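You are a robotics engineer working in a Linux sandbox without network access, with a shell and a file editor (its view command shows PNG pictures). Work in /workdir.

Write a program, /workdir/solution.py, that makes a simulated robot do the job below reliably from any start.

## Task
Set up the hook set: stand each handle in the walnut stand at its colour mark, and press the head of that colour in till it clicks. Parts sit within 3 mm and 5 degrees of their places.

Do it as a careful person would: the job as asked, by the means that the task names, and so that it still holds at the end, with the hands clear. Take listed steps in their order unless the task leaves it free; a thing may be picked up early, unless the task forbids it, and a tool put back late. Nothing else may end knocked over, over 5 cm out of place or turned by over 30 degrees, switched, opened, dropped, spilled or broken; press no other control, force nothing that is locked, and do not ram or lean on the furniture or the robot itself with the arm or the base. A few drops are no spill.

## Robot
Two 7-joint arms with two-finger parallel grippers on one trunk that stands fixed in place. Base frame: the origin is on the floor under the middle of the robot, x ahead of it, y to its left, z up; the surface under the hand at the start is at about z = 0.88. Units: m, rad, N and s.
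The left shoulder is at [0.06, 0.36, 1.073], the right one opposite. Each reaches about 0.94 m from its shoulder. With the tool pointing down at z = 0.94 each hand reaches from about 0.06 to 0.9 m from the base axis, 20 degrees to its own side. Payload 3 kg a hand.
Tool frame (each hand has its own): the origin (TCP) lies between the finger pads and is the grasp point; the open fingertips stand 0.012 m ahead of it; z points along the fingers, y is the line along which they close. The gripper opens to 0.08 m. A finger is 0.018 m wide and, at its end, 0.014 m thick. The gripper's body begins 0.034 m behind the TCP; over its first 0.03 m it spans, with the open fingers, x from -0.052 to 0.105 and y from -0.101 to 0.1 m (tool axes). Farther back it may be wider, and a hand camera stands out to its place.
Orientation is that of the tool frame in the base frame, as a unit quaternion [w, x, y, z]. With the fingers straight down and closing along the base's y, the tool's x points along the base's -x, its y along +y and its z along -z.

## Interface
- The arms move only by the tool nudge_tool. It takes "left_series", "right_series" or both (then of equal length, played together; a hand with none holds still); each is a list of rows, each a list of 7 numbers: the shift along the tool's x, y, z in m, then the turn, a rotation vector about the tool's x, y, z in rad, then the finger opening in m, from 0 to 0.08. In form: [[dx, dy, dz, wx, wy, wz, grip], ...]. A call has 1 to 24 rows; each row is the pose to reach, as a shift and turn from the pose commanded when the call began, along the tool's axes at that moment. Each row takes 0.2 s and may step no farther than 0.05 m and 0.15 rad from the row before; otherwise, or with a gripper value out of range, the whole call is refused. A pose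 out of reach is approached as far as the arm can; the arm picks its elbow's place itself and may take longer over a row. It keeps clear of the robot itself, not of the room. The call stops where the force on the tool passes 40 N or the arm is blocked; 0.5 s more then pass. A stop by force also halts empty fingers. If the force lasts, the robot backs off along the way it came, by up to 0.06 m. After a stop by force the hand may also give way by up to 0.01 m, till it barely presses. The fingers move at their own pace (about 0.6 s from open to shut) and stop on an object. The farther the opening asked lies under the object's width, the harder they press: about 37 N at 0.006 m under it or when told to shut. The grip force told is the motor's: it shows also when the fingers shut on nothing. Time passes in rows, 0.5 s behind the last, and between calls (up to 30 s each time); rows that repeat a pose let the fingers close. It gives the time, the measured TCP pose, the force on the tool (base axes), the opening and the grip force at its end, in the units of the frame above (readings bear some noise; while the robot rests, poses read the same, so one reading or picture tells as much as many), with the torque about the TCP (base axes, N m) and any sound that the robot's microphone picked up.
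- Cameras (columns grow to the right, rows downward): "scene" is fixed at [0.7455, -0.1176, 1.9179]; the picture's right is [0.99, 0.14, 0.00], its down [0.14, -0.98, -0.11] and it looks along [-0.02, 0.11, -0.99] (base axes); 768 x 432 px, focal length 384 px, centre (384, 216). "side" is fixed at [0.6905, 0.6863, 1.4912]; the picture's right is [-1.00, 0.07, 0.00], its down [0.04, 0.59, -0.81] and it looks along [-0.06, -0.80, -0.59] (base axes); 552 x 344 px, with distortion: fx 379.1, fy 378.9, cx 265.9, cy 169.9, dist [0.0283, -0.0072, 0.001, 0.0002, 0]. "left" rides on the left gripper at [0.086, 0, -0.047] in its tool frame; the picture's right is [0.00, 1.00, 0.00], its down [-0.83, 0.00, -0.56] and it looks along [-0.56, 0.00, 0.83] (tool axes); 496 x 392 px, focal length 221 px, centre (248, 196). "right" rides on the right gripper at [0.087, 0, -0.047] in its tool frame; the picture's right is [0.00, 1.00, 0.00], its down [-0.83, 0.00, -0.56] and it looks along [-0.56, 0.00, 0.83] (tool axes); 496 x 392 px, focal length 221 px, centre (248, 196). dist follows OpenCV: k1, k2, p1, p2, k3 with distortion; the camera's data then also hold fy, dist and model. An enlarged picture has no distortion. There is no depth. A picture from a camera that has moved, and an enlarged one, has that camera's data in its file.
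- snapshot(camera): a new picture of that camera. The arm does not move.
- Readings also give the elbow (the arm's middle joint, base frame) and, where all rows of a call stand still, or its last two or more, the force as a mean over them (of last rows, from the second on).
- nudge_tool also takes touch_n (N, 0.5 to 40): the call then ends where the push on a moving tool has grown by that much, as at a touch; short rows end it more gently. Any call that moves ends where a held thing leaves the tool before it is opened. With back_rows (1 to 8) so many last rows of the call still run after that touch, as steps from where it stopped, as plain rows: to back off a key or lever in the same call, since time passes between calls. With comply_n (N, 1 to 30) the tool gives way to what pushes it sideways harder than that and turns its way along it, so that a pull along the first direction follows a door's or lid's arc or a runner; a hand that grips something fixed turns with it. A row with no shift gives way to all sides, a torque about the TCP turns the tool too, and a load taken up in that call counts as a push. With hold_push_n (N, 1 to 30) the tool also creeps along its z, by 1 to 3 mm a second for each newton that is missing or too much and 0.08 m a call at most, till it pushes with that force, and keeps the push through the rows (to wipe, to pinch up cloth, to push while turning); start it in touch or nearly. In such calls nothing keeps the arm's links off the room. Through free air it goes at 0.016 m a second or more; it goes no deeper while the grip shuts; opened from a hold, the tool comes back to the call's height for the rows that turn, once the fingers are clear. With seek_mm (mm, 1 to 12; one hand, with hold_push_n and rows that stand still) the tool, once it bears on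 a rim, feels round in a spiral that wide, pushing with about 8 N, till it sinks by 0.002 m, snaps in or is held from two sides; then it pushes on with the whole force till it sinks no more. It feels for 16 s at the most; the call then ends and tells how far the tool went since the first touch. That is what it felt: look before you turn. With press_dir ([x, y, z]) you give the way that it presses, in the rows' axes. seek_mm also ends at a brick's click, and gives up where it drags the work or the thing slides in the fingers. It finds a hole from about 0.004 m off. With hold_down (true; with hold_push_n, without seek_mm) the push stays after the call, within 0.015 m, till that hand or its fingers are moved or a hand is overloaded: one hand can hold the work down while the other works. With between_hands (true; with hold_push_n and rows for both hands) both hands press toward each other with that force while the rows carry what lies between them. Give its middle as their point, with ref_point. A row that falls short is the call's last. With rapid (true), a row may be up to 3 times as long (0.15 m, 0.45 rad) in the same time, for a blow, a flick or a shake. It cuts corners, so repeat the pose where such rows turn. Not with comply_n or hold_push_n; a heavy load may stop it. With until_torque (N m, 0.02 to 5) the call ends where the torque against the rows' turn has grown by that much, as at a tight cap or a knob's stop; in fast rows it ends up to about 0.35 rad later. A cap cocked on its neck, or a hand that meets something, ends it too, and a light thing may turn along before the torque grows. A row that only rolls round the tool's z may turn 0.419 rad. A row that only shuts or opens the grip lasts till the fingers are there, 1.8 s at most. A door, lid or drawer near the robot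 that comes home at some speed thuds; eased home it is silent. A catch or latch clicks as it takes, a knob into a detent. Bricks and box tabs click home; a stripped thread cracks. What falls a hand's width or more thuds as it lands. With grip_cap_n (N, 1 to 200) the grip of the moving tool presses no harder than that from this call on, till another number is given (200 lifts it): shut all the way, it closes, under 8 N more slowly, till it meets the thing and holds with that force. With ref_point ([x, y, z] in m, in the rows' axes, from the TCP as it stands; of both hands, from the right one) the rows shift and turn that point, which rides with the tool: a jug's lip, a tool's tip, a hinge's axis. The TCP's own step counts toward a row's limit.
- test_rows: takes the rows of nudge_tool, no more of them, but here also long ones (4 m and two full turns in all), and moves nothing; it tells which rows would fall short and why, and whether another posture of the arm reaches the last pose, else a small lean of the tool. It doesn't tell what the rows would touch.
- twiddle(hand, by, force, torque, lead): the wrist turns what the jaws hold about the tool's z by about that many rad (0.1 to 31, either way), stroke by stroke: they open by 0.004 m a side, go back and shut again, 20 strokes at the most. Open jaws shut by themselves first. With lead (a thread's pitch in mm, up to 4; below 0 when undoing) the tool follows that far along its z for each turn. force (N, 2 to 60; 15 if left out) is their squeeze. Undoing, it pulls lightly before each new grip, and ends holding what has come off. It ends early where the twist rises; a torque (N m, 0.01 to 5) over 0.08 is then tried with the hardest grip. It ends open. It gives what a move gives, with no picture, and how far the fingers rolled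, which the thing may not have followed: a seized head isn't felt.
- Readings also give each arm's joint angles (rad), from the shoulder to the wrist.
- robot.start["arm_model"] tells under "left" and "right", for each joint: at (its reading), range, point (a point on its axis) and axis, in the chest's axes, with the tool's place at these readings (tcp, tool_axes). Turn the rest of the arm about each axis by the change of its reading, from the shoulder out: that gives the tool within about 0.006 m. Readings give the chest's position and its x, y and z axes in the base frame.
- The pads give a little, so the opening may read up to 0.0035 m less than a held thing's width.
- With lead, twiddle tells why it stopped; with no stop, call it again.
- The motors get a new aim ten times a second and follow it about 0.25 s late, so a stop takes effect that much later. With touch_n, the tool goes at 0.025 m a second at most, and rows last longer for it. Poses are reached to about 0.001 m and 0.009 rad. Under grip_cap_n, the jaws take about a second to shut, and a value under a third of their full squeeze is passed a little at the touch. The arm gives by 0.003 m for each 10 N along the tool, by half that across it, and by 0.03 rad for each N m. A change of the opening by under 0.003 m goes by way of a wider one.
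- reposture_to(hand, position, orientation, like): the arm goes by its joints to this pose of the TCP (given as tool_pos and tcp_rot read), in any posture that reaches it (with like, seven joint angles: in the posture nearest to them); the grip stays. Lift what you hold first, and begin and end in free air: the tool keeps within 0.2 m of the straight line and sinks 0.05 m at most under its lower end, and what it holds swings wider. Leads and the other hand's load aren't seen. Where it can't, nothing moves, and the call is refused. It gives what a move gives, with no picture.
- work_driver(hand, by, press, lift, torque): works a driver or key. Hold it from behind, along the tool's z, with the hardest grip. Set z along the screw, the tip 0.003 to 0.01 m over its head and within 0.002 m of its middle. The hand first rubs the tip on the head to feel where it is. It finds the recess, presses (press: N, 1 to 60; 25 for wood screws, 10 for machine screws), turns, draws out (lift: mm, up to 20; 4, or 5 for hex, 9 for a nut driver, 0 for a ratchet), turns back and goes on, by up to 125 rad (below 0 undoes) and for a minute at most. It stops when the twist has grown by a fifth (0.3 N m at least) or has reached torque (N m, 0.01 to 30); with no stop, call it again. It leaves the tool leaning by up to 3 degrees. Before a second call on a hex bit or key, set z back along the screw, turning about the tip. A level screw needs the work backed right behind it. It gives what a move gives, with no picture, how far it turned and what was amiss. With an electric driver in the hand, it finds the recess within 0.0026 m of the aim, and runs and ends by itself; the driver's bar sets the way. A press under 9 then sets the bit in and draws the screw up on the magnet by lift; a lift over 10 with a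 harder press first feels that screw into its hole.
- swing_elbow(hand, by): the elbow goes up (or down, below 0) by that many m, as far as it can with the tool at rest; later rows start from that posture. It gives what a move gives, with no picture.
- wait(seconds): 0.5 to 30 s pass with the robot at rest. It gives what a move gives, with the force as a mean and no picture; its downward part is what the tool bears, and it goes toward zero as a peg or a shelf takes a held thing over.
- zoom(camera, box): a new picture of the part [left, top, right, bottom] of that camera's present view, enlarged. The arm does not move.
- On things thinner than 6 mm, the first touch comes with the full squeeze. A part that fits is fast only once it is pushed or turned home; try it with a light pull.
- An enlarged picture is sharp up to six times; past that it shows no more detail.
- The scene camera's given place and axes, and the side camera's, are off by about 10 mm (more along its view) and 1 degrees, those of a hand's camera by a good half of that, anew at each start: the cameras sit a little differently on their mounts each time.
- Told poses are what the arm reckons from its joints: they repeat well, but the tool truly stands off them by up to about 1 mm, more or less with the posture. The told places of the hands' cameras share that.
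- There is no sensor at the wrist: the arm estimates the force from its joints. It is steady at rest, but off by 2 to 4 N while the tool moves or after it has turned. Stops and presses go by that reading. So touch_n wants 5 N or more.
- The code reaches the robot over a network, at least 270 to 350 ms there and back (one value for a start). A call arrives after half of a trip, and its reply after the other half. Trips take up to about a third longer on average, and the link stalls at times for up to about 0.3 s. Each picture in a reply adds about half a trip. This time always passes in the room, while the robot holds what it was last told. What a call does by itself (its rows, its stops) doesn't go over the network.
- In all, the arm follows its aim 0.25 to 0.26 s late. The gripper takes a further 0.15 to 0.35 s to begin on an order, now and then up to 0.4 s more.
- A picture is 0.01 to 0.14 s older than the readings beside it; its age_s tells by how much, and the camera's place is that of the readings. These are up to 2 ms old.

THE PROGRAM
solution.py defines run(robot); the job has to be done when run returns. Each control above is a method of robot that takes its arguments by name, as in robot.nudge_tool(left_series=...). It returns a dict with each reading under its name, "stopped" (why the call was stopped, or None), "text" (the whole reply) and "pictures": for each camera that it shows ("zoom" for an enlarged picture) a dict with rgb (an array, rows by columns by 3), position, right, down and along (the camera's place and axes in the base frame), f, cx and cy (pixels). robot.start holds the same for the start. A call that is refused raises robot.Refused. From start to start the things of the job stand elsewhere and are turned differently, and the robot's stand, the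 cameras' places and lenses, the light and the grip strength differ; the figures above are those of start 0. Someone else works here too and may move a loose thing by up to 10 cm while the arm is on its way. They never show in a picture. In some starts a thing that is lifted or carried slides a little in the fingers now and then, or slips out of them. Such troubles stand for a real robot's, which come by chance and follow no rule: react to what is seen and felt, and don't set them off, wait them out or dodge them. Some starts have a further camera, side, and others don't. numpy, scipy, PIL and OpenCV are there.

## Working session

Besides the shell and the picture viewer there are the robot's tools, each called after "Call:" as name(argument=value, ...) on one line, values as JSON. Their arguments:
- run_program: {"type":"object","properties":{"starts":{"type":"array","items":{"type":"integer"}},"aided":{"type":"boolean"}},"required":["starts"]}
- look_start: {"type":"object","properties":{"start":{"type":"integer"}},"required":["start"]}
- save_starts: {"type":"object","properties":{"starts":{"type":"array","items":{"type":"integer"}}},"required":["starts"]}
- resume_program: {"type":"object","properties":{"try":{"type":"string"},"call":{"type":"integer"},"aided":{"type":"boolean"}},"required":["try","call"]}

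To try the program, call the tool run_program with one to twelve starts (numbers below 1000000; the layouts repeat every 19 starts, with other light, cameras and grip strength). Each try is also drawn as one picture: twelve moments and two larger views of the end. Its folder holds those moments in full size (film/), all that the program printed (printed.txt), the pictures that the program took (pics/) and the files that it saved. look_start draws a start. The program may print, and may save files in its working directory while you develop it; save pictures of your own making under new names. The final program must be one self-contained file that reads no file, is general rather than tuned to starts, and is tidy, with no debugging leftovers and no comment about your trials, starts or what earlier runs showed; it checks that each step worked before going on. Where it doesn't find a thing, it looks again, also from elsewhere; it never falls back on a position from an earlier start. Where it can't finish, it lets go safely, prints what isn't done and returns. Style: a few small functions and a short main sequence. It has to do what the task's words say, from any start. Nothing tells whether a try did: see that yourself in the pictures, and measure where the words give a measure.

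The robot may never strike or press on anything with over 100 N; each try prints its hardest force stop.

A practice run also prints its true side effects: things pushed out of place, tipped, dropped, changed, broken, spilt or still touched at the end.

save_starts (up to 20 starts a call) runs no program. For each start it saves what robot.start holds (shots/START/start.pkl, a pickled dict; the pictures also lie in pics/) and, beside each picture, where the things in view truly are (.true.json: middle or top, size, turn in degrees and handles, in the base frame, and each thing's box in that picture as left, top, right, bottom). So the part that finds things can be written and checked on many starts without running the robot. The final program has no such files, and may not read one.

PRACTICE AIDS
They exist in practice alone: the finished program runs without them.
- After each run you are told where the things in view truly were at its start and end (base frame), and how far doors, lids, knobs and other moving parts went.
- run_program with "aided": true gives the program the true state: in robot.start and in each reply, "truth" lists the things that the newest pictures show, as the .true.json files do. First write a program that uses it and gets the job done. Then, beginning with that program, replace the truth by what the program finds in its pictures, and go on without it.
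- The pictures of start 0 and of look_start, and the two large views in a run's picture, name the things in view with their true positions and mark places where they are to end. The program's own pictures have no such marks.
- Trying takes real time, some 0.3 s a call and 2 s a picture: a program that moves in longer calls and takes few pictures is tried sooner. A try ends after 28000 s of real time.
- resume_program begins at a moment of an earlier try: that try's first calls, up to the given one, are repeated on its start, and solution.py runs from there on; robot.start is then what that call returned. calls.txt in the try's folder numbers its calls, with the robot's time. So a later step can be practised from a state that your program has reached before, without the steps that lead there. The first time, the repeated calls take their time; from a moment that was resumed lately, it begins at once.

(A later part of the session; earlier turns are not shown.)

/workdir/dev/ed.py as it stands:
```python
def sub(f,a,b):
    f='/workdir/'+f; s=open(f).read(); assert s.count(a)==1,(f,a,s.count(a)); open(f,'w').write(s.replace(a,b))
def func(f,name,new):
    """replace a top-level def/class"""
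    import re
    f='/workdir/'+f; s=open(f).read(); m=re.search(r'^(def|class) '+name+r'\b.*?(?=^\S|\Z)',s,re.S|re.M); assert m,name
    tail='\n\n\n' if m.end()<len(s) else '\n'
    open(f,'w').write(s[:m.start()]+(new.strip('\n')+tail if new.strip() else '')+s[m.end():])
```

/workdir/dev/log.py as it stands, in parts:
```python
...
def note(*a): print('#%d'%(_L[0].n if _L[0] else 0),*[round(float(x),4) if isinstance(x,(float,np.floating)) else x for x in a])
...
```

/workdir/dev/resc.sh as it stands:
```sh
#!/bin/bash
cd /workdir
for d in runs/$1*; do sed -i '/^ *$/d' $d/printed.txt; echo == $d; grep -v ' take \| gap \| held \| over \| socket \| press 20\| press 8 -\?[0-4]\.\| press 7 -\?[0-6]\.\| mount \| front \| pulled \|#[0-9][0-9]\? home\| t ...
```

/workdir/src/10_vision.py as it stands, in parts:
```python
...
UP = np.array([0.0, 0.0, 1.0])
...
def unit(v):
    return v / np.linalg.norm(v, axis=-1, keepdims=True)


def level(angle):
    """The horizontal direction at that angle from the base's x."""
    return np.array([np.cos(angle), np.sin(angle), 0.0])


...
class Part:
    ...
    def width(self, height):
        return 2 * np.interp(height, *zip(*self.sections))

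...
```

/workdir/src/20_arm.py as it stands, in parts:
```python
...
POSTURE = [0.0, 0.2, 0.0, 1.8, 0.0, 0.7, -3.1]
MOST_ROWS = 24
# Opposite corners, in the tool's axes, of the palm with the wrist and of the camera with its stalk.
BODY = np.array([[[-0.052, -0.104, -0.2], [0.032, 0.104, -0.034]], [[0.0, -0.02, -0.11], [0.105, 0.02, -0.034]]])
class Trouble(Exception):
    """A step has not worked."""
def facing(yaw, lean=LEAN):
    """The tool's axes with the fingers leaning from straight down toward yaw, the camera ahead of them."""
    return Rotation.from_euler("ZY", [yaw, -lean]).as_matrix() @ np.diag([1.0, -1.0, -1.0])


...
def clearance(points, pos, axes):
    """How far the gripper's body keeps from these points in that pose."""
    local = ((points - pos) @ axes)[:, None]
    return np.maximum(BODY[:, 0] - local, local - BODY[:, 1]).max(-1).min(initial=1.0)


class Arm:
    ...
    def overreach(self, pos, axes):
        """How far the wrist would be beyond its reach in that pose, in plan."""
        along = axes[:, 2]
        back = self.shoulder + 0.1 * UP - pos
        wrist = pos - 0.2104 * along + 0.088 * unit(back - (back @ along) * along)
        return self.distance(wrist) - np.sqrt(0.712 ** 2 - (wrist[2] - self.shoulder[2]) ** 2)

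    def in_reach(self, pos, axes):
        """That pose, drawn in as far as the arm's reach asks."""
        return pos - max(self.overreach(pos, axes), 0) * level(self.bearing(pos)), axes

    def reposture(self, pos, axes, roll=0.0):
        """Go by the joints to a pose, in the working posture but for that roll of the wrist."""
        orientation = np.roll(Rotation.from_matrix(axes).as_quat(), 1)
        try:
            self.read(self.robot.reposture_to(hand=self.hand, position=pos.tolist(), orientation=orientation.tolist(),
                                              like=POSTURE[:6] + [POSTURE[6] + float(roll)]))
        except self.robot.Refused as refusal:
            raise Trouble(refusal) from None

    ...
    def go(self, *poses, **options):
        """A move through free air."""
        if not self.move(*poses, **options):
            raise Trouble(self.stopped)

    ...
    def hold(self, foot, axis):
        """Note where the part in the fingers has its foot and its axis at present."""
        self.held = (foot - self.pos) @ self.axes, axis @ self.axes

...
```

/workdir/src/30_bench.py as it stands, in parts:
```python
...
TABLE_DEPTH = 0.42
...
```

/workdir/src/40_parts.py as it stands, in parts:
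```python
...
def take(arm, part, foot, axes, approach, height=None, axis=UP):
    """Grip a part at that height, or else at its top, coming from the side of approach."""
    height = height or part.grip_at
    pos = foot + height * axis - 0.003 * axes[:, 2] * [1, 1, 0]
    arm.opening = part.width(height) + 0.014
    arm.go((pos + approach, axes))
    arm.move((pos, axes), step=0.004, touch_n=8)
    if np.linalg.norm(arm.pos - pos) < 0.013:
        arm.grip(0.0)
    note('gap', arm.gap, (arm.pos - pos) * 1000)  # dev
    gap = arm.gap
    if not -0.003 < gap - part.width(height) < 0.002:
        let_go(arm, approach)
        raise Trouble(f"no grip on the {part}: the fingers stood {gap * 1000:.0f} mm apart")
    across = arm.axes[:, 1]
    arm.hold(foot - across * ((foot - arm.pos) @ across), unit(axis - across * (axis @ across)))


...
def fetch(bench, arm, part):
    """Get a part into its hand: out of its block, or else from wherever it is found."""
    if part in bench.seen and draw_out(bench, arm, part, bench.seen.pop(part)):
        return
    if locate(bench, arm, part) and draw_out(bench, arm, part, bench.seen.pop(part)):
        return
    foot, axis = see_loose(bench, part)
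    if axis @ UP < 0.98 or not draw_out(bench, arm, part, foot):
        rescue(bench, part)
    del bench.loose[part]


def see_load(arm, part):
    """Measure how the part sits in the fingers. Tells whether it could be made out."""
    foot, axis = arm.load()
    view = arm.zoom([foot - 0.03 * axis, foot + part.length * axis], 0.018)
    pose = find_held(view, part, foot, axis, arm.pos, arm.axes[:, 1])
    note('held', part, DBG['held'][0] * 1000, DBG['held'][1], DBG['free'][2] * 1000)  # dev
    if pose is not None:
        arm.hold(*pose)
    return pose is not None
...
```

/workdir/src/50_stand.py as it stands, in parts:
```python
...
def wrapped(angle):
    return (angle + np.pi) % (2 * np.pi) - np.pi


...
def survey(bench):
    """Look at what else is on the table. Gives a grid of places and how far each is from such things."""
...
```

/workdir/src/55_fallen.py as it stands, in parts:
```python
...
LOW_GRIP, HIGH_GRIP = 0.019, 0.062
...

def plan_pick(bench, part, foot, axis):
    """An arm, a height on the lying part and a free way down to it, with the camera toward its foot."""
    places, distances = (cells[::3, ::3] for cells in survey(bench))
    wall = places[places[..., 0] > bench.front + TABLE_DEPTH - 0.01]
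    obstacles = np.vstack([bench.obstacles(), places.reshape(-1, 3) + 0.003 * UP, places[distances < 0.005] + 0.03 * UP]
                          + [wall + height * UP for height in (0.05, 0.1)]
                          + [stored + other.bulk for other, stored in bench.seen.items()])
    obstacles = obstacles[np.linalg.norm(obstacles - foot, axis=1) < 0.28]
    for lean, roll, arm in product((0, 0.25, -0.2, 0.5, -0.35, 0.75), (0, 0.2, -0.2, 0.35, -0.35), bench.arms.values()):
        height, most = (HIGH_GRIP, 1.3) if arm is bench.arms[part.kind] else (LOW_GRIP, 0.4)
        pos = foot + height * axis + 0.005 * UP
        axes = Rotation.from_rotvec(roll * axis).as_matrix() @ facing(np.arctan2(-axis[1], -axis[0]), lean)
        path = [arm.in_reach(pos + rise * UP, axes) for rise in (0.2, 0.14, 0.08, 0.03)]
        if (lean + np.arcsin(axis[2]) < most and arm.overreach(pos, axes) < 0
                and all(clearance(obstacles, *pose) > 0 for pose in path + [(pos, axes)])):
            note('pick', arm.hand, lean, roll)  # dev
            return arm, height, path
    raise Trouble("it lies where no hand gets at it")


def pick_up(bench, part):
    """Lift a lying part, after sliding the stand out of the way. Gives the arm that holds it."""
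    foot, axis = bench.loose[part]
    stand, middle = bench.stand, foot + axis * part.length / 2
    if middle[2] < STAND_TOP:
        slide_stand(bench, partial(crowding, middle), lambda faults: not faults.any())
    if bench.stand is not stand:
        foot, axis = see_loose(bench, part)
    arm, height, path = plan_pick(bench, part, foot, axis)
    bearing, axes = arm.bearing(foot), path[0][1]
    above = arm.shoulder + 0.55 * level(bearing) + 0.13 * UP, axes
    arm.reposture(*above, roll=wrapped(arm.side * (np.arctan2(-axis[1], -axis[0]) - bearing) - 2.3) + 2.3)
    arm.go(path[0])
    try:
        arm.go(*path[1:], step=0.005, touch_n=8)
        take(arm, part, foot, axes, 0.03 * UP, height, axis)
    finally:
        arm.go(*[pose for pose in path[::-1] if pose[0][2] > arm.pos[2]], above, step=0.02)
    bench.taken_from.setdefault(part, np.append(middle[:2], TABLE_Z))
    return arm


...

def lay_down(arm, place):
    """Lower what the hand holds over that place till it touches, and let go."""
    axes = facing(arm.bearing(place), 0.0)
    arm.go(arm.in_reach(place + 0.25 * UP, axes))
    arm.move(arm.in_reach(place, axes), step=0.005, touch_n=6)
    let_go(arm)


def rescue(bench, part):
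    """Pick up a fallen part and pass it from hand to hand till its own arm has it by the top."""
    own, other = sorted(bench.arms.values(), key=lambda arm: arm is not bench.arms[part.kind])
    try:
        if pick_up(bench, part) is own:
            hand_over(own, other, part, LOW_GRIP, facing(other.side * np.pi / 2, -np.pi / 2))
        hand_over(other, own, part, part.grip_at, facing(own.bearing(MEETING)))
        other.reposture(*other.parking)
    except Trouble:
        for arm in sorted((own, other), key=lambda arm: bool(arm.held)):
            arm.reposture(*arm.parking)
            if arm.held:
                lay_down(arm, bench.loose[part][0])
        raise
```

View /workdir/runs/018_start5/film.png

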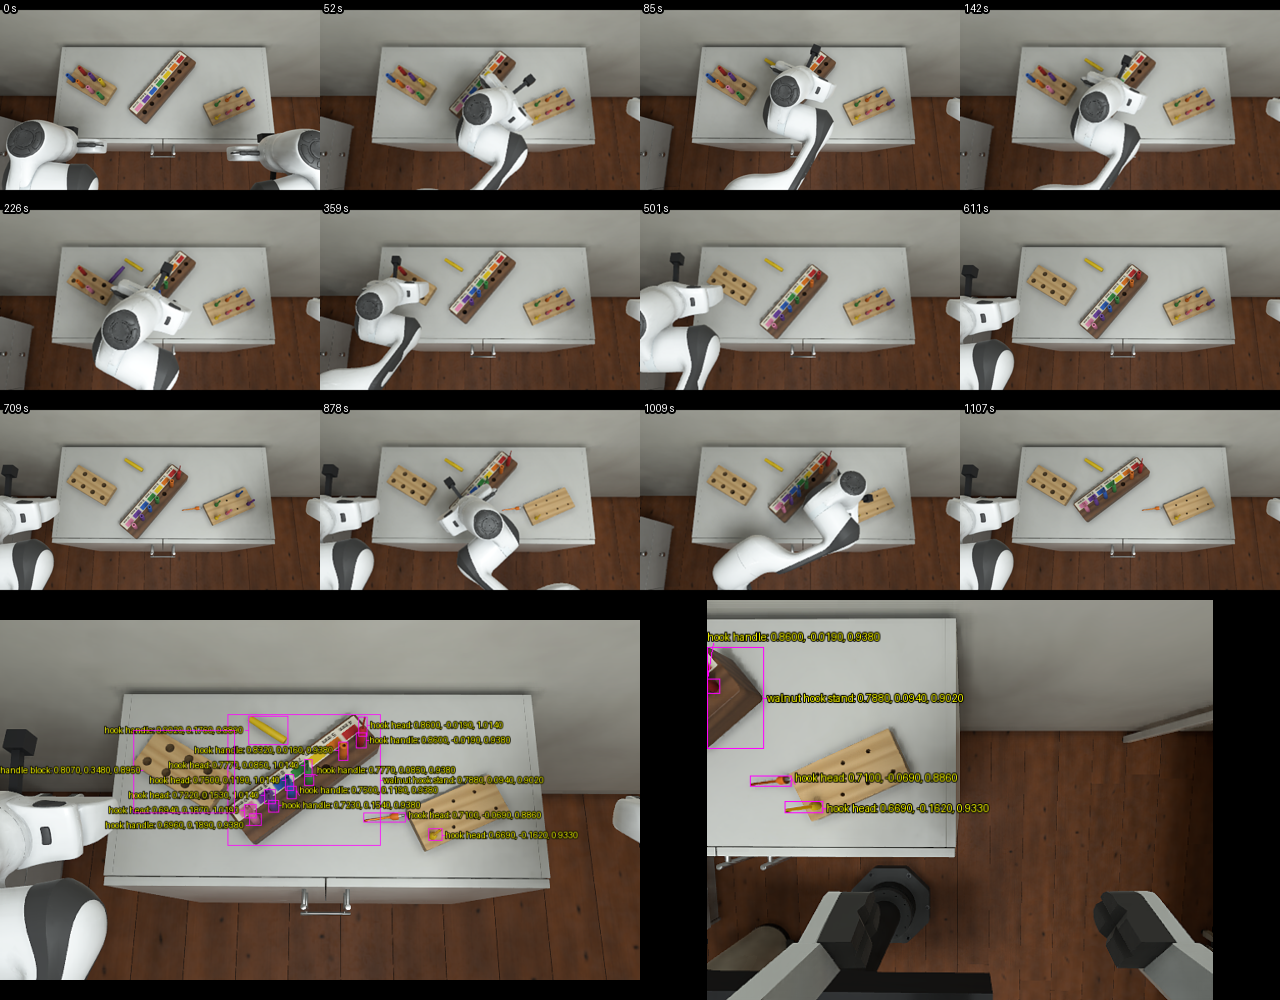

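View /tmp/a.png

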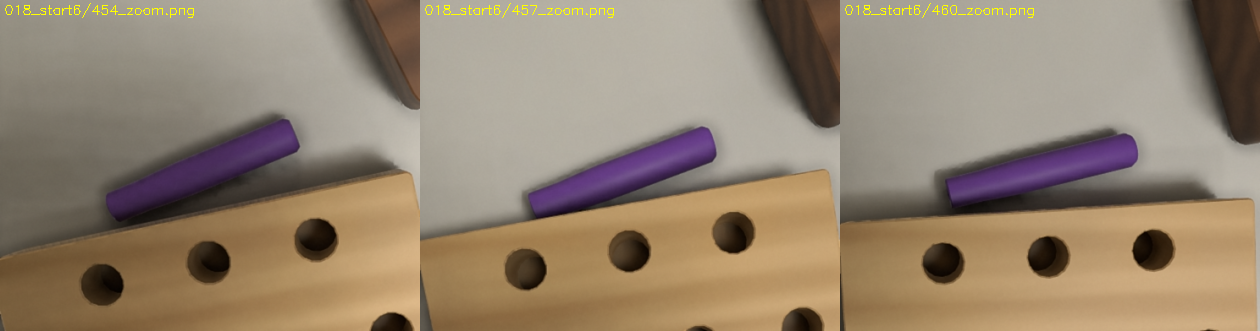

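```bash
cd /workdir && python - <<'EOF'
import sys; sys.path.insert(0,'dev')
from ed import *
func('src/55_fallen.py','plan_pick','''
def plan_pick(bench, part, foot, axis):
    """An arm, a height on the lying part, a yaw and a free way down to it, with the camera toward its foot."""
    places, distances = (cells[::3, ::3] for cells in survey(bench))
    wall = places[places[..., 0] > bench.front + TABLE_DEPTH - 0.01]
    obstacles = np.vstack([bench.obstacles(), places.reshape(-1, 3) + 0.003 * UP, places[distances < 0.005] + 0.03 * UP]
                          + [wall + height * UP for height in (0.05, 0.1)]
                          + [stored + other.bulk for other, stored in bench.seen.items()])
    obstacles = obstacles[np.linalg.norm(obstacles - foot, axis=1) < 0.28]
    skews = (0, 0.35, -0.35, 0.7, -0.7)  # the closing fingers turn the part into line
    for skew, lean, roll, arm in product(skews, (0, 0.25, -0.2, 0.5, -0.35, 0.75), (0, 0.2, -0.2), bench.arms.values()):
        height, most = (HIGH_GRIP, 1.3) if arm is bench.arms[part.kind] else (LOW_GRIP, 0.4)
        pos, yaw = foot + height * axis + 0.005 * UP, np.arctan2(-axis[1], -axis[0]) + skew
        axes = Rotation.from_rotvec(roll * level(yaw)).as_matrix() @ facing(yaw, lean)
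        path = [arm.in_reach(pos + rise * UP, axes) for rise in (0.2, 0.15, 0.1, 0.05)]
        if (lean + np.arcsin(axis[2]) < most and arm.overreach(pos, axes) < 0 and arm.twist(pos, yaw) < TWISTS[1]
                and all(clearance(obstacles, *pose) > 0 for pose in path + [(pos, axes)])):
            note('pick', arm.hand, skew, lean, roll)  # dev
            return arm, height, yaw, path
    raise Trouble("it lies where no hand gets at it")
''')
sub('src/55_fallen.py','''    arm, height, path = plan_pick(bench, part, foot, axis)
    bearing, axes = arm.bearing(foot), path[0][1]
    above = arm.shoulder + 0.55 * level(bearing) + 0.13 * UP, axes
    arm.reposture(*above, roll=wrapped(arm.side * (np.arctan2(-axis[1], -axis[0]) - bearing) - 2.3) + 2.3)
    arm.go(path[0])
    try:
        arm.go(*path[1:], step=0.005, touch_n=8)
        take(arm, part, foot, axes, 0.03 * UP, height, axis)
''','''    del bench.loose[part]
    arm, height, yaw, path = plan_pick(bench, part, foot, axis)
    axes = path[0][1]
    above = arm.shoulder + 0.55 * level(arm.bearing(foot)) + 0.13 * UP, axes
    arm.reposture(*above, twist=arm.twist(foot + height * axis, yaw))
    arm.opening = 0.04
    arm.go(path[0])
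    try:
        arm.go(*path[1:], step=0.005, touch_n=8)
        take(arm, part, foot, axes, 0.05 * UP, height, axis)
''')
sub('src/55_fallen.py','''    own, other = sorted(bench.arms.values(), key=lambda arm: arm is not bench.arms[part.kind])
    try:''','''    own, other = sorted(bench.arms.values(), key=lambda arm: arm is not bench.arms[part.kind])
    place = bench.loose[part][0]
    try:''')
sub('src/55_fallen.py',"lay_down(arm, bench.loose[part][0])","lay_down(arm, place)")
sub('src/40_parts.py',"    del bench.loose[part]\n","    bench.loose.pop(part, None)\n")
sub('src/20_arm.py','''    def reposture(self, pos, axes, roll=0.0):
        """Go by the joints to a pose, in the working posture but for that roll of the wrist."""''','''    def twist(self, pos, yaw):
        """How far the wrist has to roll out of the working posture for the tool to face that way there."""
        return (self.side * (yaw - self.bearing(pos)) - TWISTS[0]) % (2 * np.pi) + TWISTS[0]

    def reposture(self, pos, axes, twist=0.0):
        """Go by the joints to a pose, in the working posture but for that twist."""''')
sub('src/20_arm.py',"float(roll)","float(twist)")
sub('src/20_arm.py',"MOST_ROWS = 24\n","TWISTS = (-0.45, 4.9)  # of the wrist out of that posture, from stop to stop\nMOST_ROWS = 24\n")
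sub('src/40_parts.py','''    arm.opening = part.width(height) + 0.014
''','''    arm.opening = part.width(height) + 0.014 + 0.03 * abs(axis @ axes[:, 1])
''')
sub('src/40_parts.py','''    across = arm.axes[:, 1]
    arm.hold(foot - across * ((foot - arm.pos) @ across), unit(axis - across * (axis @ across)))
''','''    across, pinch = arm.axes[:, 1], foot + height * axis
    axis = unit(axis - across * (axis @ across))
    arm.hold(pinch - across * ((pinch - arm.pos) @ across) - height * axis, axis)
''')
EOF
./build.sh drop 0.25 3
```

```text
(no output)
```

Call:
run_program(starts=[9,10,11,12,13,14], aided=true)

```text
start 9: the program ran to its end; ended at 1048 s after 518 calls; force stops 0; side effects: none; picture: runs/019_start9/film.png
truly, at the start (base frame, m): walnut hook stand middle [0.813, 0.093, 0.902], turned -53.0 degrees; hook handle middle [0.839, 0.43, 0.932], turned -110.0 degrees; hook handle middle [0.786, 0.424, 0.932], turned -110.0 degrees; hook handle middle [0.806, 0.34, 0.932], turned -110.0 degrees; hook handle middle [0.752, 0.334, 0.932], turned -110.0 degrees; hook handle middle [0.802, 0.469, 0.932], turned -110.0 degrees; hook handle middle [0.822, 0.385, 0.932], turned -110.0 degrees; hook handle middle [0.769, 0.379, 0.932], turned -110.0 degrees; hook head middle [0.767, -0.252, 0.933], turned -97.0 degrees; hook head middle [0.818, -0.234, 0.933], turned -97.0 degrees; hook head middle [0.779, -0.157, 0.933], turned -97.0 degrees; hook head middle [0.824, -0.187, 0.933], turned -97.0 degrees; hook head middle [0.812, -0.282, 0.933], turned -97.0 degrees; hook head middle [0.761, -0.299, 0.933], turned -97.0 degrees; hook head middle [0.773, -0.204, 0.933], turned -97.0 degrees; head block middle [0.794, -0.231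, 0.892], turned -97.0 degrees
truly, at the end (base frame, m): walnut hook stand middle [0.795, 0.076, 0.902], turned -50.0 degrees; hook handle middle [0.721, 0.187, 0.938], turned -125.0 degrees; hook handle middle [0.75, 0.153, 0.938], turned -125.0 degrees; hook handle middle [0.778, 0.119, 0.938], turned -125.0 degrees; hook handle middle [0.806, 0.085, 0.938], turned -125.0 degrees; hook handle middle [0.835, 0.051, 0.938], turned -126.0 degrees; hook handle middle [0.863, 0.017, 0.938], turned -126.0 degrees; hook handle middle [0.891, -0.017, 0.938], turned -122.0 degrees; hook head middle [0.721, 0.187, 1.013], turned -55.0 degrees; hook head middle [0.75, 0.153, 1.013], turned -59.0 degrees; hook head middle [0.778, 0.119, 1.013], turned -67.0 degrees; hook head middle [0.806, 0.085, 1.013], turned -68.0 degrees; hook head middle [0.835, 0.051, 1.013], turned -65.0 degrees; hook head middle [0.863, 0.017, 1.013], turned -67.0 degrees; hook head middle [0.891, -0.017, 1.014], turned 141.0 degrees; handle block middle [0.8, 0.394, 0.895], turned -110.0 degrees

start 10: the program ran to its end; ended at 1344 s after 664 calls; force stops 0; side effects: none; picture: runs/019_start10/film.png
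truly, at the start (base frame, m): walnut hook stand middle [0.879, -0.025, 0.902], turned -91.0 degrees; hook handle middle [0.734, 0.354, 0.932], turned -109.0 degrees; hook handle middle [0.68, 0.346, 0.932], turned -109.0 degrees; hook handle middle [0.702, 0.263, 0.932], turned -109.0 degrees; hook handle middle [0.649, 0.256, 0.932], turned -109.0 degrees; hook handle middle [0.696, 0.392, 0.932], turned -109.0 degrees; hook handle middle [0.718, 0.308, 0.932], turned -109.0 degrees; hook handle middle [0.665, 0.301, 0.932], turned -109.0 degrees; hook head middle [0.705, -0.29, 0.933], turned -101.0 degrees; hook head middle [0.757, -0.276, 0.933], turned -101.0 degrees; hook head middle [0.723, -0.196, 0.933], turned -101.0 degrees; hook head middle [0.766, -0.229, 0.933], turned -101.0 degrees; hook head middle [0.747, -0.323, 0.933], turned -101.0 degrees; hook head middle [0.696, -0.337, 0.933], turned -101.0 degrees; hook head middle [0.714, -0.243, 0.933], turned -101.0 degrees; handle block middle [0.695, 0.316, 0.895], turned -109.0 degrees
truly, at the end (base frame, m): walnut hook stand middle [0.861, -0.013, 0.902], turned -90.0 degrees; hook handle middle [0.874, 0.119, 0.938], turned -110.0 degrees; hook handle middle [0.875, 0.075, 0.938], turned -150.0 degrees; hook handle middle [0.875, 0.031, 0.938], turned -124.0 degrees; hook handle middle [0.875, -0.013, 0.938], turned -40.0 degrees; hook handle middle [0.874, -0.057, 0.938], turned -42.0 degrees; hook handle middle [0.874, -0.101, 0.938], turned -8.0 degrees; hook handle middle [0.874, -0.145, 0.938], turned -133.0 degrees; hook head middle [0.875, 0.119, 1.014], turned -56.0 degrees; hook head middle [0.875, 0.075, 1.014], turned -87.0 degrees; hook head middle [0.875, 0.031, 1.014], turned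 -90.0 degrees; hook head middle [0.875, -0.013, 1.013], turned -96.0 degrees; hook head middle [0.874, -0.056, 1.014], turned -94.0 degrees; hook head middle [0.874, -0.101, 1.014], turned -97.0 degrees; hook head middle [0.874, -0.145, 1.013], turned -95.0 degrees; handle block middle [0.695, 0.316, 0.895], turned -109.0 degrees

start 11: the program ran to its end; ended at 1928 s after 1067 calls; force stops 0; side effects: none; picture: runs/019_start11/film.png
truly, at the start (base frame, m): walnut hook stand middle [0.778, 0.052, 0.902], turned -164.0 degrees; hook handle middle [0.843, 0.302, 0.932], turned -114.0 degrees; hook handle middle [0.789, 0.299, 0.932], turned -114.0 degrees; hook handle middle [0.804, 0.214, 0.932], turned -114.0 degrees; hook handle middle [0.75, 0.211, 0.932], turned -114.0 degrees; hook handle middle [0.808, 0.343, 0.932], turned -114.0 degrees; hook handle middle [0.823, 0.258, 0.932], turned -114.0 degrees; hook handle middle [0.77, 0.255, 0.932], turned -114.0 degrees; hook head middle [0.776, -0.188, 0.933], turned -126.0 degrees; hook head middle [0.829, -0.197, 0.933], turned -126.0 degrees; hook head middle [0.832, -0.11, 0.933], turned -126.0 degrees; hook head middle [0.857, -0.158, 0.933], turned -126.0 degrees; hook head middle [0.801, -0.236, 0.933], turned -126.0 degrees; hook head middle [0.748, -0.227, 0.933], turned -126.0 degrees; hook head middle [0.804, -0.149, 0.933], turned -126.0 degrees; handle block middle [0.801, 0.268, 0.895], turned -114.0 degrees
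truly, at the end (base frame, m): walnut hook stand middle [0.798, 0.082, 0.902], turned -177.0 degrees; hook handle middle [0.93, 0.076, 0.938], turned -132.0 degrees; hook handle middle [0.886, 0.073, 0.938], turned -133.0 degrees; hook handle middle [0.842, 0.071, 0.938], turned -145.0 degrees; hook handle middle [0.799, 0.068, 0.938], turned -136.0 degrees; hook handle middle [0.755, 0.065, 0.938], turned -132.0 degrees; hook handle middle [0.711, 0.063, 0.938], turned -162.0 degrees; hook handle middle [0.667, 0.06, 0.938], turned -131.0 degrees; hook head middle [0.93, 0.076, 1.013], turned -101.0 degrees; hook head middle [0.829, -0.197, 0.933], turned -64.0 degrees; hook head middle [0.895, -0.059, 0.886], turned 69.0 degrees; hook head middle [0.799, 0.068, 1.013], turned -74.0 degrees; hook head middle [0.755, 0.065, 1.014], turned -104.0 degrees; hook head middle [0.711, 0.063, 1.014], turned -115.0 degrees; hook head middle [0.666, 0.06, 1.014], turned -85.0 degrees; handle block middle [0.801, 0.268, 0.895], turned -114.0 degrees

start 12: the program ran to its end; ended at 1018 s after 509 calls; force stops 0; side effects: none; picture: runs/019_start12/film.png
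truly, at the start (base frame, m): walnut hook stand middle [0.778, 0.03, 0.902], turned 9.0 degrees; hook handle middle [0.754, 0.404, 0.932], turned -90.0 degrees; hook handle middle [0.706, 0.38, 0.932], turned -90.0 degrees; hook handle middle [0.753, 0.308, 0.932], turned -90.0 degrees; hook handle middle [0.705, 0.284, 0.932], turned -90.0 degrees; hook handle middle [0.706, 0.428, 0.932], turned -90.0 degrees; hook handle middle [0.753, 0.356, 0.932], turned -90.0 degrees; hook handle middle [0.705, 0.332, 0.932], turned -90.0 degrees; hook head middle [0.657, -0.208, 0.933], turned -94.0 degrees; hook head middle [0.707, -0.188, 0.933], turned -94.0 degrees; hook head middle [0.664, -0.113, 0.933], turned -94.0 degrees; hook head middle [0.71, -0.14, 0.933], turned -94.0 degrees; hook head middle [0.703, -0.236, 0.933], turned -94.0 degrees; hook head middle [0.653, -0.256, 0.933], turned -94.0 degrees; hook head middle [0.661, -0.16, 0.933], turned -94.0 degrees; handle block middle [0.729, 0.356, 0.895], turned -90.0 degrees
truly, at the end (base frame, m): walnut hook stand middle [0.77, 0.011, 0.902], turned -6.0 degrees; hook handle middle [0.64, 0.038, 0.938], turned -166.0 degrees; hook handle middle [0.684, 0.034, 0.938], turned -140.0 degrees; hook handle middle [0.727, 0.029, 0.938], turned -154.0 degrees; hook handle middle [0.772, 0.024, 0.938], turned -81.0 degrees; hook handle middle [0.814, 0.021, 0.938], turned -111.0 degrees; hook handle middle [0.859, 0.015, 0.938], turned -134.0 degrees; hook handle middle [0.902, 0.011, 0.938], turned -126.0 degrees; hook head middle [0.64, 0.038, 1.014], turned -72.0 degrees; hook head middle [0.684, 0.033, 1.014], turned -103.0 degrees; hook head middle [0.727, 0.029, 1.013], turned -86.0 degrees; hook head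 middle [0.772, 0.024, 1.013], turned -81.0 degrees; hook head middle [0.814, 0.021, 1.013], turned -61.0 degrees; hook head middle [0.859, 0.015, 1.013], turned -74.0 degrees; hook head middle [0.902, 0.011, 1.014], turned -78.0 degrees; handle block middle [0.729, 0.356, 0.895], turned -90.0 degrees

start 13: the program ran to its end; ended at 1124 s after 714 calls; force stops 0; side effects: hookset head green on the floor; picture: runs/019_start13/film.png
truly, at the start (base frame, m): walnut hook stand middle [0.803, 0.081, 0.902], turned 48.0 degrees; hook handle middle [0.839, 0.397, 0.932], turned -116.0 degrees; hook handle middle [0.785, 0.397, 0.932], turned -116.0 degrees; hook handle middle [0.797, 0.311, 0.932], turned -116.0 degrees; hook handle middle [0.743, 0.31, 0.932], turned -116.0 degrees; hook handle middle [0.806, 0.44, 0.932], turned -116.0 degrees; hook handle middle [0.818, 0.354, 0.932], turned -116.0 degrees; hook handle middle [0.764, 0.353, 0.932], turned -116.0 degrees; hook head middle [0.722, -0.223, 0.933], turned -55.0 degrees; hook head middle [0.747, -0.176, 0.933], turned -55.0 degrees; hook head middle [0.667, -0.145, 0.933], turned -55.0 degrees; hook head middle [0.72, -0.137, 0.933], turned -55.0 degrees; hook head middle [0.775, -0.215, 0.933], turned -55.0 degrees; hook head middle [0.75, -0.262, 0.933], turned -55.0 degrees; hook head middle [0.694, -0.184, 0.933], turned -55.0 degrees; head block middle [0.728, -0.19, 0.892], turned -55.0 degrees
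truly, at the end (base frame, m): walnut hook stand middle [0.782, 0.083, 0.902], turned 56.0 degrees; hook handle middle [0.696, -0.019, 0.938], turned -139.0 degrees; hook handle middle [0.721, 0.018, 0.938], turned -140.0 degrees; hook handle middle [0.745, 0.054, 0.938], turned -139.0 degrees; hook handle middle [0.769, 0.091, 0.938], turned -109.0 degrees; hook handle middle [0.794, 0.128, 0.938], turned -139.0 degrees; hook handle middle [0.818, 0.164, 0.938], turned -108.0 degrees; hook handle middle [0.843, 0.201, 0.938], turned -109.0 degrees; hook head middle [0.696, -0.019, 1.013], turned -40.0 degrees; hook head middle [0.721, 0.017, 1.013], turned -40.0 degrees; hook head middle [0.745, 0.054, 1.013], turned -43.0 degrees; hook head middle [0.42, -0.454, 0.006], turned -45.0 degrees; hook head middle [0.794, 0.127, 1.013], turned -41.0 degrees; hook head middle [0.818, 0.164, 1.014], turned -35.0 degrees; hook head middle [0.843, 0.201, 1.014], turned -43.0 degrees; handle block middle [0.796, 0.365, 0.895], turned -116.0 degrees

start 14: the program ran to its end; ended at 1219 s after 606 calls; force stops 0; side effects: none; picture: runs/019_start14/film.png
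truly, at the start (base frame, m): walnut hook stand middle [0.76, -0.024, 0.902], turned -40.0 degrees; hook handle middle [0.807, 0.281, 0.932], turned -100.0 degrees; hook handle middle [0.755, 0.266, 0.932], turned -100.0 degrees; hook handle middle [0.79, 0.187, 0.932], turned -100.0 degrees; hook handle middle [0.738, 0.171, 0.932], turned -100.0 degrees; hook handle middle [0.764, 0.313, 0.932], turned -100.0 degrees; hook handle middle [0.798, 0.234, 0.932], turned -100.0 degrees; hook handle middle [0.747, 0.219, 0.932], turned -100.0 degrees; hook head middle [0.772, -0.343, 0.933], turned -107.0 degrees; hook head middle [0.825, -0.334, 0.933], turned -107.0 degrees; hook head middle [0.8, -0.251, 0.933], turned -107.0 degrees; hook head middle [0.839, -0.288, 0.933], turned -107.0 degrees; hook head middle [0.811, -0.38, 0.933], turned -107.0 degrees; hook head middle [0.758, -0.389, 0.933], turned -107.0 degrees; hook head middle [0.786, -0.297, 0.933], turned -107.0 degrees; handle block middle [0.775, 0.238, 0.895], turned -100.0 degrees
truly, at the end (base frame, m): walnut hook stand middle [0.754, -0.03, 0.902], turned -46.0 degrees; hook handle middle [0.673, 0.075, 0.938], turned -66.0 degrees; hook handle middle [0.703, 0.043, 0.938], turned -174.0 degrees; hook handle middle [0.733, 0.012, 0.938], turned -117.0 degrees; hook handle middle [0.764, -0.019, 0.938], turned -120.0 degrees; hook handle middle [0.794, -0.051, 0.938], turned -129.0 degrees; hook handle middle [0.825, -0.084, 0.938], turned -138.0 degrees; hook handle middle [0.855, -0.115, 0.938], turned -103.0 degrees; hook head middle [0.673, 0.075, 1.013], turned -73.0 degrees; hook head middle [0.703, 0.043, 1.013], turned -77.0 degrees; hook head middle [0.733, 0.012, 1.013], turned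 -86.0 degrees; hook head middle [0.764, -0.02, 1.013], turned -86.0 degrees; hook head middle [0.794, -0.051, 1.013], turned -82.0 degrees; hook head middle [0.825, -0.084, 1.014], turned -84.0 degrees; hook head middle [0.855, -0.115, 1.013], turned -93.0 degrees; head block middle [0.802, -0.328, 0.892], turned -107.0 degrees
```

```bash
cd /workdir && sed -i "s/ take \\\\| gap/ take \\\\| meet \\\\| spotted \\\\| gap/" dev/resc.sh; dev/resc.sh 019 170 | head -120
```

```text
== runs/019_start10
#81 press 8 31.7122 True False
#82 DROP 3 14
#112 lying blue handle (([ 0.851 , -0.0072, 0.9342]), ([-0.3211, 0.947 , -0.0069])) (np.float32(1.0000001), 1168) [0.39 0.48 0.73 0.74]
#115 pick left 0.7 0.25 0
#158 DROP 8 19
#188 lying green handle (([0.7214, 0.1724, 0.8897]), ([-0.8864, -0.463 , 0.0042])) (np.float32(1.0000001), 604) [0.56 0.57 0.47 0.48]
#221 lying green handle (([0.7115, 0.1673, 0.8898]), ([-0.8852, -0.4651, -0.0137])) (np.float32(1.0000001), 602) [0.53 0.5 0.66 0.62]
#224 pick left 0 0 0
The green handle: its place is out of reach
#296 DROP 9 21
#326 lying purple handle (([0.7304, 0.0464, 0.8896]), ([-0.6134, -0.7897, -0.0031])) (np.float32(1.0000001), 663) [0.44 0.46 0.67 0.66]
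#360 lying purple handle (([0.7305, 0.0462, 0.8894]), ([-0.6135, -0.7897, -0.0061])) (np.float32(1.0000001), 663) [0.46 0.42 0.68 0.6 ]
#363 pick left 0 0 0
The purple handle: its place is out of reach
#663 unseen [1.0, 1.0, 1.0, 1.0, 1.0, 1.0, 1.0]
All seven hooks stand at their marks.
cpu 48.479593002
== runs/019_start11
#198 DROP 7 18
#229 lying orange head None None []
#248 lying orange head (([ 0.7651, -0.0889, 0.889 ]), ([-0.9869, 0.139 , -0.0819])) (np.float32(0.58969456), 81) [0.5 0.48 0.12 0.24]
#282 lying orange head None None []
#301 lying orange head (([ 0.7654, -0.089 , 0.8889]), ([-0.9868, 0.1391, -0.0825])) (np.float32(0.5699734), 78) [0.54 0.53 0.16 0.23]
#304 pick right 0 0 0
#341 DROP 0 17
#371 lying yellow head (([ 0.8563, -0.0428, 0.8883]), ([ 0.9215, -0.3792, -0.0835])) (np.float32(0.72695595), 111) [0.14 0.25 0.52 0.52]
#404 lying yellow head (([ 0.8562, -0.0426, 0.8884]), ([ 0.9225, -0.3785, -0.0764])) (np.float32(0.7054173), 115) [0.43 0.43 0.16 0.14]
The yellow head: it lies where no hand gets at it
#429 DROP 9 19
#459 lying green head (([ 0.7431, -0.0901, 0.8889]), ([-0.0461, -0.9958, -0.0795])) (np.float32(0.73961055), 135) [0.53 0.53 0.16 0.19]
The green head: it lies where no hand gets at it
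#534 unwind left [1.48, -1.311, -1.236, 2.117, -1.052, 0.754, -3.285]
#538 unwind right [2.128, -1.728, -0.747, 1.625, -1.372, 1.951, -3.639]
#548 unwind right [2.136, -1.726, -0.759, 1.621, -1.367, 1.943, -3.643]
#567 lying orange head (([ 0.7051, -0.0875, 0.8888]), ([ 0.8218, 0.5632, -0.086 ])) (np.float32(0.65158427), 95) [0.58 0.56 0.14 0.25]
#602 lying orange head None None []
#621 lying orange head (([ 0.7054, -0.0874, 0.8882]), ([ 0.8201, 0.5644, -0.0945])) (np.float32(0.6398519), 88) [0.13 0.2 0.54 0.52]
#624 pick left 0 0 0
The orange head: it found no way there; nothing moved
The orange head: no grip on the pink handle: the fingers stood 28 mm apart
#697 lying orange head None None []
#716 lying orange head (([ 0.7228, -0.0954, 0.8883]), ([-0.8538, 0.5139, -0.0828])) (np.float32(0.626058), 85) [0.52 0.4 0.13 0.25]
#751 lying orange head None None []
#770 lying orange head (([ 0.7229, -0.0956, 0.8887]), ([-0.8545, 0.5125, -0.0851])) (np.float32(0.61588544), 82) [0.59 0.38 0.16 0.22]
#773 pick left 0 0 0
The orange head: its place is out of reach
#829 lying yellow head (([ 0.8563, -0.0428, 0.8887]), ([ 0.9222, -0.376 , -0.0907])) (np.float32(0.70052093), 107) [0.51 0.52 0.11 0.24]
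#859 unwind left [0.611, 0.133, -0.478, 1.702, -2.834, -0.571, -0.3]
#878 lying yellow head (([ 0.8562, -0.0427, 0.889 ]), ([ 0.9226, -0.3785, -0.0744])) (np.float32(0.7079808), 112) [0.15 0.24 0.49 0.5 ]
The yellow head: it lies where no hand gets at it
#925 lying yellow head (([ 0.8561, -0.0428, 0.8885]), ([ 0.9229, -0.3788, -0.0693])) (np.float32(0.73965126), 110) [0.16 0.25 0.5 0.49]
The yellow head: it lies where no hand gets at it
#958 lying yellow head (([ 0.8561, -0.0427, 0.8886]), ([ 0.9234, -0.3759, -0.0777])) (np.float32(0.7221138), 110) [0.14 0.22 0.44 0.45]
#991 lying yellow head (([ 0.8559, -0.0428, 0.8893]), ([ 0.923 , -0.3761, -0.0818])) (np.float32(0.7107002), 117) [0.17 0.13 0.51 0.53]
The yellow head: it lies where no hand gets at it
#1026 lying green head (([ 0.7411, -0.0946, 0.8886]), ([-0.1958, -0.9776, -0.0775])) (np.float32(0.7698637), 131) [0.5 0.52 0.15 0.2 ]
#1029 pick left 0 0 -0.2
#1066 unseen [1.0, 1.0, 1.0, 1.0, 1.0]
Not in place: orange head, yellow head
cpu 68.652085687
== runs/019_start12
#87 DROP 1 19
#389 DROP 2 19
#416 lying orange head None None []
#444 lying orange head (([ 0.7011, -0.2394, 0.9128]), ([ 0.0498, 0.9943, -0.0938])) (np.float32(0.6609973), 149) [0.61 0.6 0.16 0.16]
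#447 pick right 0 0.25 0
#508 unseen [1.0, 1.0, 1.0, 1.0, 1.0, 1.0, 1.0]
All seven hooks stand at their marks.
cpu 39.921383207
== runs/019_start13
#152 press 8 31.7054 True False
#214 DROP 4 21
#278 DROP 8 19
The green head: it is not to be seen
#379 unwind left [1.405, -1.087, -1.281, 2.142, -0.757, 0.593, -3.457]
#434 DROP 1 19
The green head: it is not to be seen
The green head: it is not to be seen
The green head: it is not to be seen
#713 unseen [0.99, 1.0, 1.0, 1.0, 1.0, 1.0]
Not in place: green head
cpu 41.991558582
== runs/019_start14
#49 press 8 31.3163 True False
#92 DROP 7 18
#122 lying orange handle (([0.7604, 0.1401, 0.8882]), ([ 0.1291, -0.9916, -0.0028])) (np.float32(1.0000001), 613) [0.82 0.69 0.53 0.53]
#154 lying orange handle (([0.7601, 0.1404, 0.8885]), ([ 0.1303, -0.9915, -0.0051])) (np.float32(1.0000001), 616) [0.85 0.74 0.55 0.55]
#157 pick left 0 0 0
#211 press 8 31.8624 True False
#218 press 8 31.3446 True False
#219 DROP 2 14
#249 lying red handle (([0.6813, 0.0275, 0.8889]), ([ 0.0783, 0.9969, -0.0111])) (np.float32(1.0000001), 586) [0.44 0.4 0.6 0.53]
#281 lying red handle (([0.6814, 0.0277, 0.888 ]), ([ 0.0762, 0.9971, -0.0052])) (np.float32(0.9987794), 620) [0.56 0.5 0.64 0.61]
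#284 pick right 0 0.25 0
#309 press 8 30.9604 True False
#316 press 8 30.8622 True False
#323 press 8 30.9266 True False
#330 press 8 31.1087 True False
#337 press 8 30.9288 True False
#344 press 8 29.1229 True False
The red handle: it does not go in
#407 DROP 4 19
#439 press 8 31.8241 True False
#448 press 8 32.0235 True False
#455 press 8 30.2025 True False
#605 unseen [1.0, 1.0, 1.0, 1.0, 1.0, 1.0, 1.0]
All seven hooks stand at their marks.
cpu 61.135242152
== runs/019_start9
#93 DROP 0 19
#150 DROP 9 21
#168 unwind left [-1.689, 0.801, 1.897, 1.951, -0.742, 1.004, -3.163]
#181 lying pink handle (([0.7906, 0.1506, 0.9238]), ([ 0.0008, -0.0006, 1. ])) (np.float32(1.0000001), 416) [0.63 0.46]
#234 DROP 3 17
#283 press 7 8.0041 True False
#317 press 7 8.1079 True False
#359 lying pink head (([ 0.6629, -0.1646, 0.8893]), ([ 0.1686, -0.9829, -0.0736])) (np.float32(0.8849828), 189) [0.24 0.24 0.61 0.62]
#362 pick right 0 0 0
The pink head: it found no way there; nothing moved
```

```bash
cd /workdir && grep -n "mount\|home\|handle\|over\|press 8\|pull" runs/019_start14/printed.txt | sed 's/array//g; s/  */ /g' | cut -c1-190 | head -110; cat dev/t_miss.py
```

```text
1:#4 home [ 0.755 -0.0224 -0.7143]
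2:#16 mount [ 2.3574 -3.4711 0.7083 9.0109 1.6015 -10.2459] [ 0.7607 -0.0248 -0.7014 0.9246] [0.9271 0.7515 0.8973 0.8482 0.9048 0.7113]
3:#17 home [ 0.7607 -0.0245 -0.6991]
5:#32 mount [ 5.2914 -3.6362 7.4422 -7.2248 5.5549 1.447 ] [ 0.7603 -0.0252 -0.7068 0.9245] [0.7812 0.744 0.6801 0.7321 0.6682 0.5417]
6:#33 home [ 0.7591 -0.0266 -0.7054]
8:#38 take blue handle [0.7646 0.3129 0.886 ] [0.5208 1. ]
10:#45 held blue handle [ 0.6901 -0.2829 0.0005 -20.8745 8.2418] [0.375 0.9583] 0.0331
11:#48 over [ 0.2053 -0.0057 8.0183]
12:#49 press 8 31.3163 True False
13:#53 held blue handle [-0.2665 0.2666 -0.0026 8.3909 -4.8075] [0.4583 0.9792] -0.7374
14:#55 over [0.1717 0.2062 7.7034]
15:#56 press 8 0.2034 True False
16:#60 take green handle [0.7389 0.1709 0.886 ] [0.6667 1. ]
18:#67 held green handle [-0.2968 0.039 0.0075 -4.2336 -0.3828] [0.5 0.9583] 0.3509
19:#69 over [0.1103 0.0133 8.2128]
20:#70 press 8 -0.0765 True False
21:#74 take yellow handle [0.7908 0.1862 0.886 ] [0.6875 1. ]
23:#81 held yellow handle [-0.0196 0.2013 0.0112 -6.2815 -0.706 ] [0.4792 0.9792] 0.8045
24:#83 over [ 0.0951 -0.6316 7.8206]
25:#84 press 8 0.1167 True False
26:#88 take orange handle [0.7563 0.2657 0.886 ] [0.6875 1. ]
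29:The orange handle: it slipped out of the fingers
31:#113 spotted orange handle (([0.7662, 0.095 , 0.8888]), ([ 0.1237, -0.9907, 0.0563])) (np.float32(0.9882678), 1163)
32:#122 lying orange handle (([0.7604, 0.1401, 0.8882]), ([ 0.1291, -0.9916, -0.0028])) (np.float32(1.0000001), 613) [0.82 0.69 0.53 0.53]
34:#132 pull left yellow [ 0.7601 -0.0255 -0.7054] [-0.0128 -0.0482 0. ] [ 0.7533 -0.0692 -0.5422] None
35:#136 pulled [ 0.7503 -0.0728 -0.5608] [-0.0031 -0.0036 -0.0186]
36:#145 spotted orange handle (([0.766 , 0.0958, 0.8882]), ([-0.1441, 0.9892, 0.0282])) (np.float32(0.9892444), 1238)
37:#154 lying orange handle (([0.7601, 0.1404, 0.8885]), ([ 0.1303, -0.9915, -0.0051])) (np.float32(1.0000001), 616) [0.85 0.74 0.55 0.55]
44:#188 held orange handle [-1.4208 -0.0899 0.0052 -4.1608 -8.4931] [0.5208 0.9792] 0.9029
45:#190 over [ 0.1724 -0.1827 8.6684]
46:#191 press 8 -0.4316 True False
47:#195 take red handle [0.8073 0.281 0.886 ] [0.6875 1. ]
49:#202 held red handle [ 1.0977 -0.5178 -0.014 -83.9027 7.6384] [0.2917 0.9792] -0.6953
50:#205 held red handle [-0.5834 0.5981 0.0014 47.4535 1.336 ] [0.2708 0.9583] -0.4371
51:#210 over [-0.2025 0.575 7.7643]
52:#211 press 8 31.8624 True False
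53:#215 held red handle [ -0.6359 -0.1123 0.0037 19.0683 -15.0509] [0.2917 0.9792] -0.0342
54:#217 over [ 0.2236 -0.4478 8.6424]
55:#218 press 8 31.3446 True False
57:The red handle: it slipped out of the fingers
59:#240 spotted red handle (([0.684 , 0.0686, 0.8901]), ([-0.1057, -0.9931, -0.0513])) (np.float32(0.9538982), 670)
60:#249 lying red handle (([0.6813, 0.0275, 0.8889]), ([ 0.0783, 0.9969, -0.0111])) (np.float32(1.0000001), 586) [0.44 0.4 0.6 0.53]
62:#259 pull left orange [ 0.7503 -0.0731 -0.5605] [-0.0246 -0.0432 0. ] [ 0.7362 -0.1016 -0.3572] None
63:#263 pulled [ 0.7353 -0.1027 -0.344 ] [-0.0009 -0.0011 0.0132]
64:#272 spotted red handle (([0.6854, 0.0746, 0.8912]), ([-0.0805, -0.9964, 0.0264])) (np.float32(0.9064468), 647)
65:#281 lying red handle (([0.6814, 0.0277, 0.888 ]), ([ 0.0762, 0.9971, -0.0052])) (np.float32(0.9987794), 620) [0.56 0.5 0.64 0.61]
70:#306 held red handle [ -0.0158 -0.4137 0.0096 -17.7592 -6.1005] [0.2292 1. ] 1.9136
71:#308 over [0.4069 0.0155 8.7604]
72:#309 press 8 30.9604 True False
73:#313 held red handle [-0.1931 0.5373 0.0045 -2.3031 -1.4699] [0.3333 0.9583] 1.2536
74:#315 over [0.2879 0.8333 8.5621]
75:#316 press 8 30.8622 True False
76:#320 held red handle [ -0.1696 0.0993 0.0122 -25.8491 0.4055] [0.3958 1. ] 0.8202
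77:#322 over [ 0.1099 -0.1869 8.0266]
78:#323 press 8 30.9266 True False
79:#327 held red handle [ 0.1174 -0.0278 0.0131 16.414 0.0336] [0.3125 1. ] 1.0221
80:#329 over [ 0.0343 -0.5181 8.2087]
81:#330 press 8 31.1087 True False
82:#334 held red handle [ 0.0122 0.1847 0.0078 -10.8329 -0.4826] [0.4375 1. ] 1.646
83:#336 over [-0.4664 0.2749 8.4288]
84:#337 press 8 30.9288 True False
85:#341 held red handle [-0.0356 -0.5064 0.0071 8.2564 0.3907] [0.3333 1. ] 1.5619
86:#343 over [-0.3668 0.2286 7.7227]
87:#344 press 8 29.1229 True False
88:#347 held red handle [-0.1399 0.4934 0.0241 20.9729 1.8326] [0.3333 0.9167] 1.1527
89:#352 over [ 0.3783 -0.3193 8.5169]
91:The red handle: it does not go in
94:#366 pull right yellow [ 0.7366 -0.1022 -0.3406] [-0.0009 0.0594 0. ] [ 0.7299 -0.0491 -0.5274] None
95:#370 pulled [ 0.7315 -0.0505 -0.5291] [ 0.0016 -0.0014 -0.0018]
96:#373 take purple handle [0.7992 0.2335 0.886 ] [0.6875 1. ]
98:#380 held purple handle [ 0.0895 0.1148 0.5436 -3.2875 0.893 ] [0.75 0.9792] 0.5535
99:#382 over [ 0.2253 -0.1753 8.3509]
100:#383 press 8 0.5509 True False
102:#396 pull right orange [ 0.7316 -0.0506 -0.5299] [-0.0007 0.1095 0. ] [ 0.7128 0.0422 -0.8071] None
103:#400 pulled [ 0.7128 0.0394 -0.818 ] [-0. -0.0028 -0.0109]
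104:#403 take pink handle [0.7473 0.2182 0.886 ] [0.7917 1. ]
107:The pink handle: it slipped out of the fingers
109:#415 take pink handle [0.7467 0.2181 0.886 ] [0.7708 1. ]
111:#422 held pink handle [ -0.1884 -0.3135 1.0067 -10.0384 5.7691] [0.6667 0.9583] 0.929
112:#424 over [-0.2227 -0.3168 8.5229]
113:#425 press 8 0.8227 True False
114:#429 take red handle [0.808 0.2817 0.886 ] [0.6875 0.9375]
116:#436 held red handle [ 0.2412 0.2933 -0.0045 -37.8816 -5.8955] [0.3542 0.9375] -1.304
117:#438 over [-0.4139 -0.027 7.8241]
118:#439 press 8 31.8241 True False
119:#443 held red handle [ 0.131 -0.14 -0.0034 2.5148 -1.0137] [0.3125 0.9792] -0.374
120:#447 over [ 0.086 -0.438 8.2189]
121:#448 press 8 32.0235 True False
122:#452 held red handle [-0.421 0.1744 -0.0029 11.1459 -2.9779] [0.3125 1. ] -1.3787
123:#454 over [-0.0777 0.2701 8.4015]
124:#455 press 8 30.2025 True False
125:#459 held red handle [ 0.1243 -0.0356 0.0012 10.3554 -1.7281] [0.3125 1. ] -1.4199
126:#461 over [-0.2306 0.1887 7.792 ]
127:#462 press 8 0.3916 True False
129:#474 pull right red [ 0.7128 0.0394 -0.8166] [ 0.04 -0.0695 0. ] [ 0.7563 -0.0273 -0.7827] None
130:#478 pulled [ 0.7549 -0.0304 -0.8034] [-0.0014 -0.003 -0.0207]
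135:#493 over [ 0.1462 -0.2295 8.6907]
142:#509 over [-0.0739 -0.3561 8.0029]
149:#525 over [-0.2505 0.0927 8.3966]
156:#543 over [0.0436 0.1693 8.0018]
163:#559 over [0.271 0.0612 8.3992]
170:#576 over [ 0.3989 -0.119 7.6982]
177:#595 over [ 0.5198 -0.1492 8.3975]
"""true offset of the held foot from the true hole before each press"""
from t_vis import *
import re
for run in sorted(glob.glob('/workdir/runs/'+sys.argv[1])):
    name=run.split('/')[-1]; ST={r['src'][0]:r for r in records(name,'find_stand')}; out=[]
    for r in records(name,'find_held'):
        p=r['args'][0]; s=ST.get(r['src'][0]-1)
        if p.kind!='handle' or r['res'] is None or s is None or s['res'] is None: continue
        t=true_of(r,p,r['res'][0]+.045*UP); T=[x for x in s['truth'] if 'walnut' in x['name']][0]
        ts=np.array([*T['centre'][:2],np.radians(T['yaw'])])
        out.append(np.r_[(r['res'][0]+r['res'][1]*.046-t['centre'])[:2],(on_stand(s['res'],HOLES[p.colour])-on_stand(ts,HOLES[p.colour]))[:2]]*1000)
    out=np.array(out); print(name,'held err',np.median(out[:,:2],0).round(1),'net',' '.join('(%.1f %.1f)'%tuple(o[2:]-o[:2]) for o in out))
```

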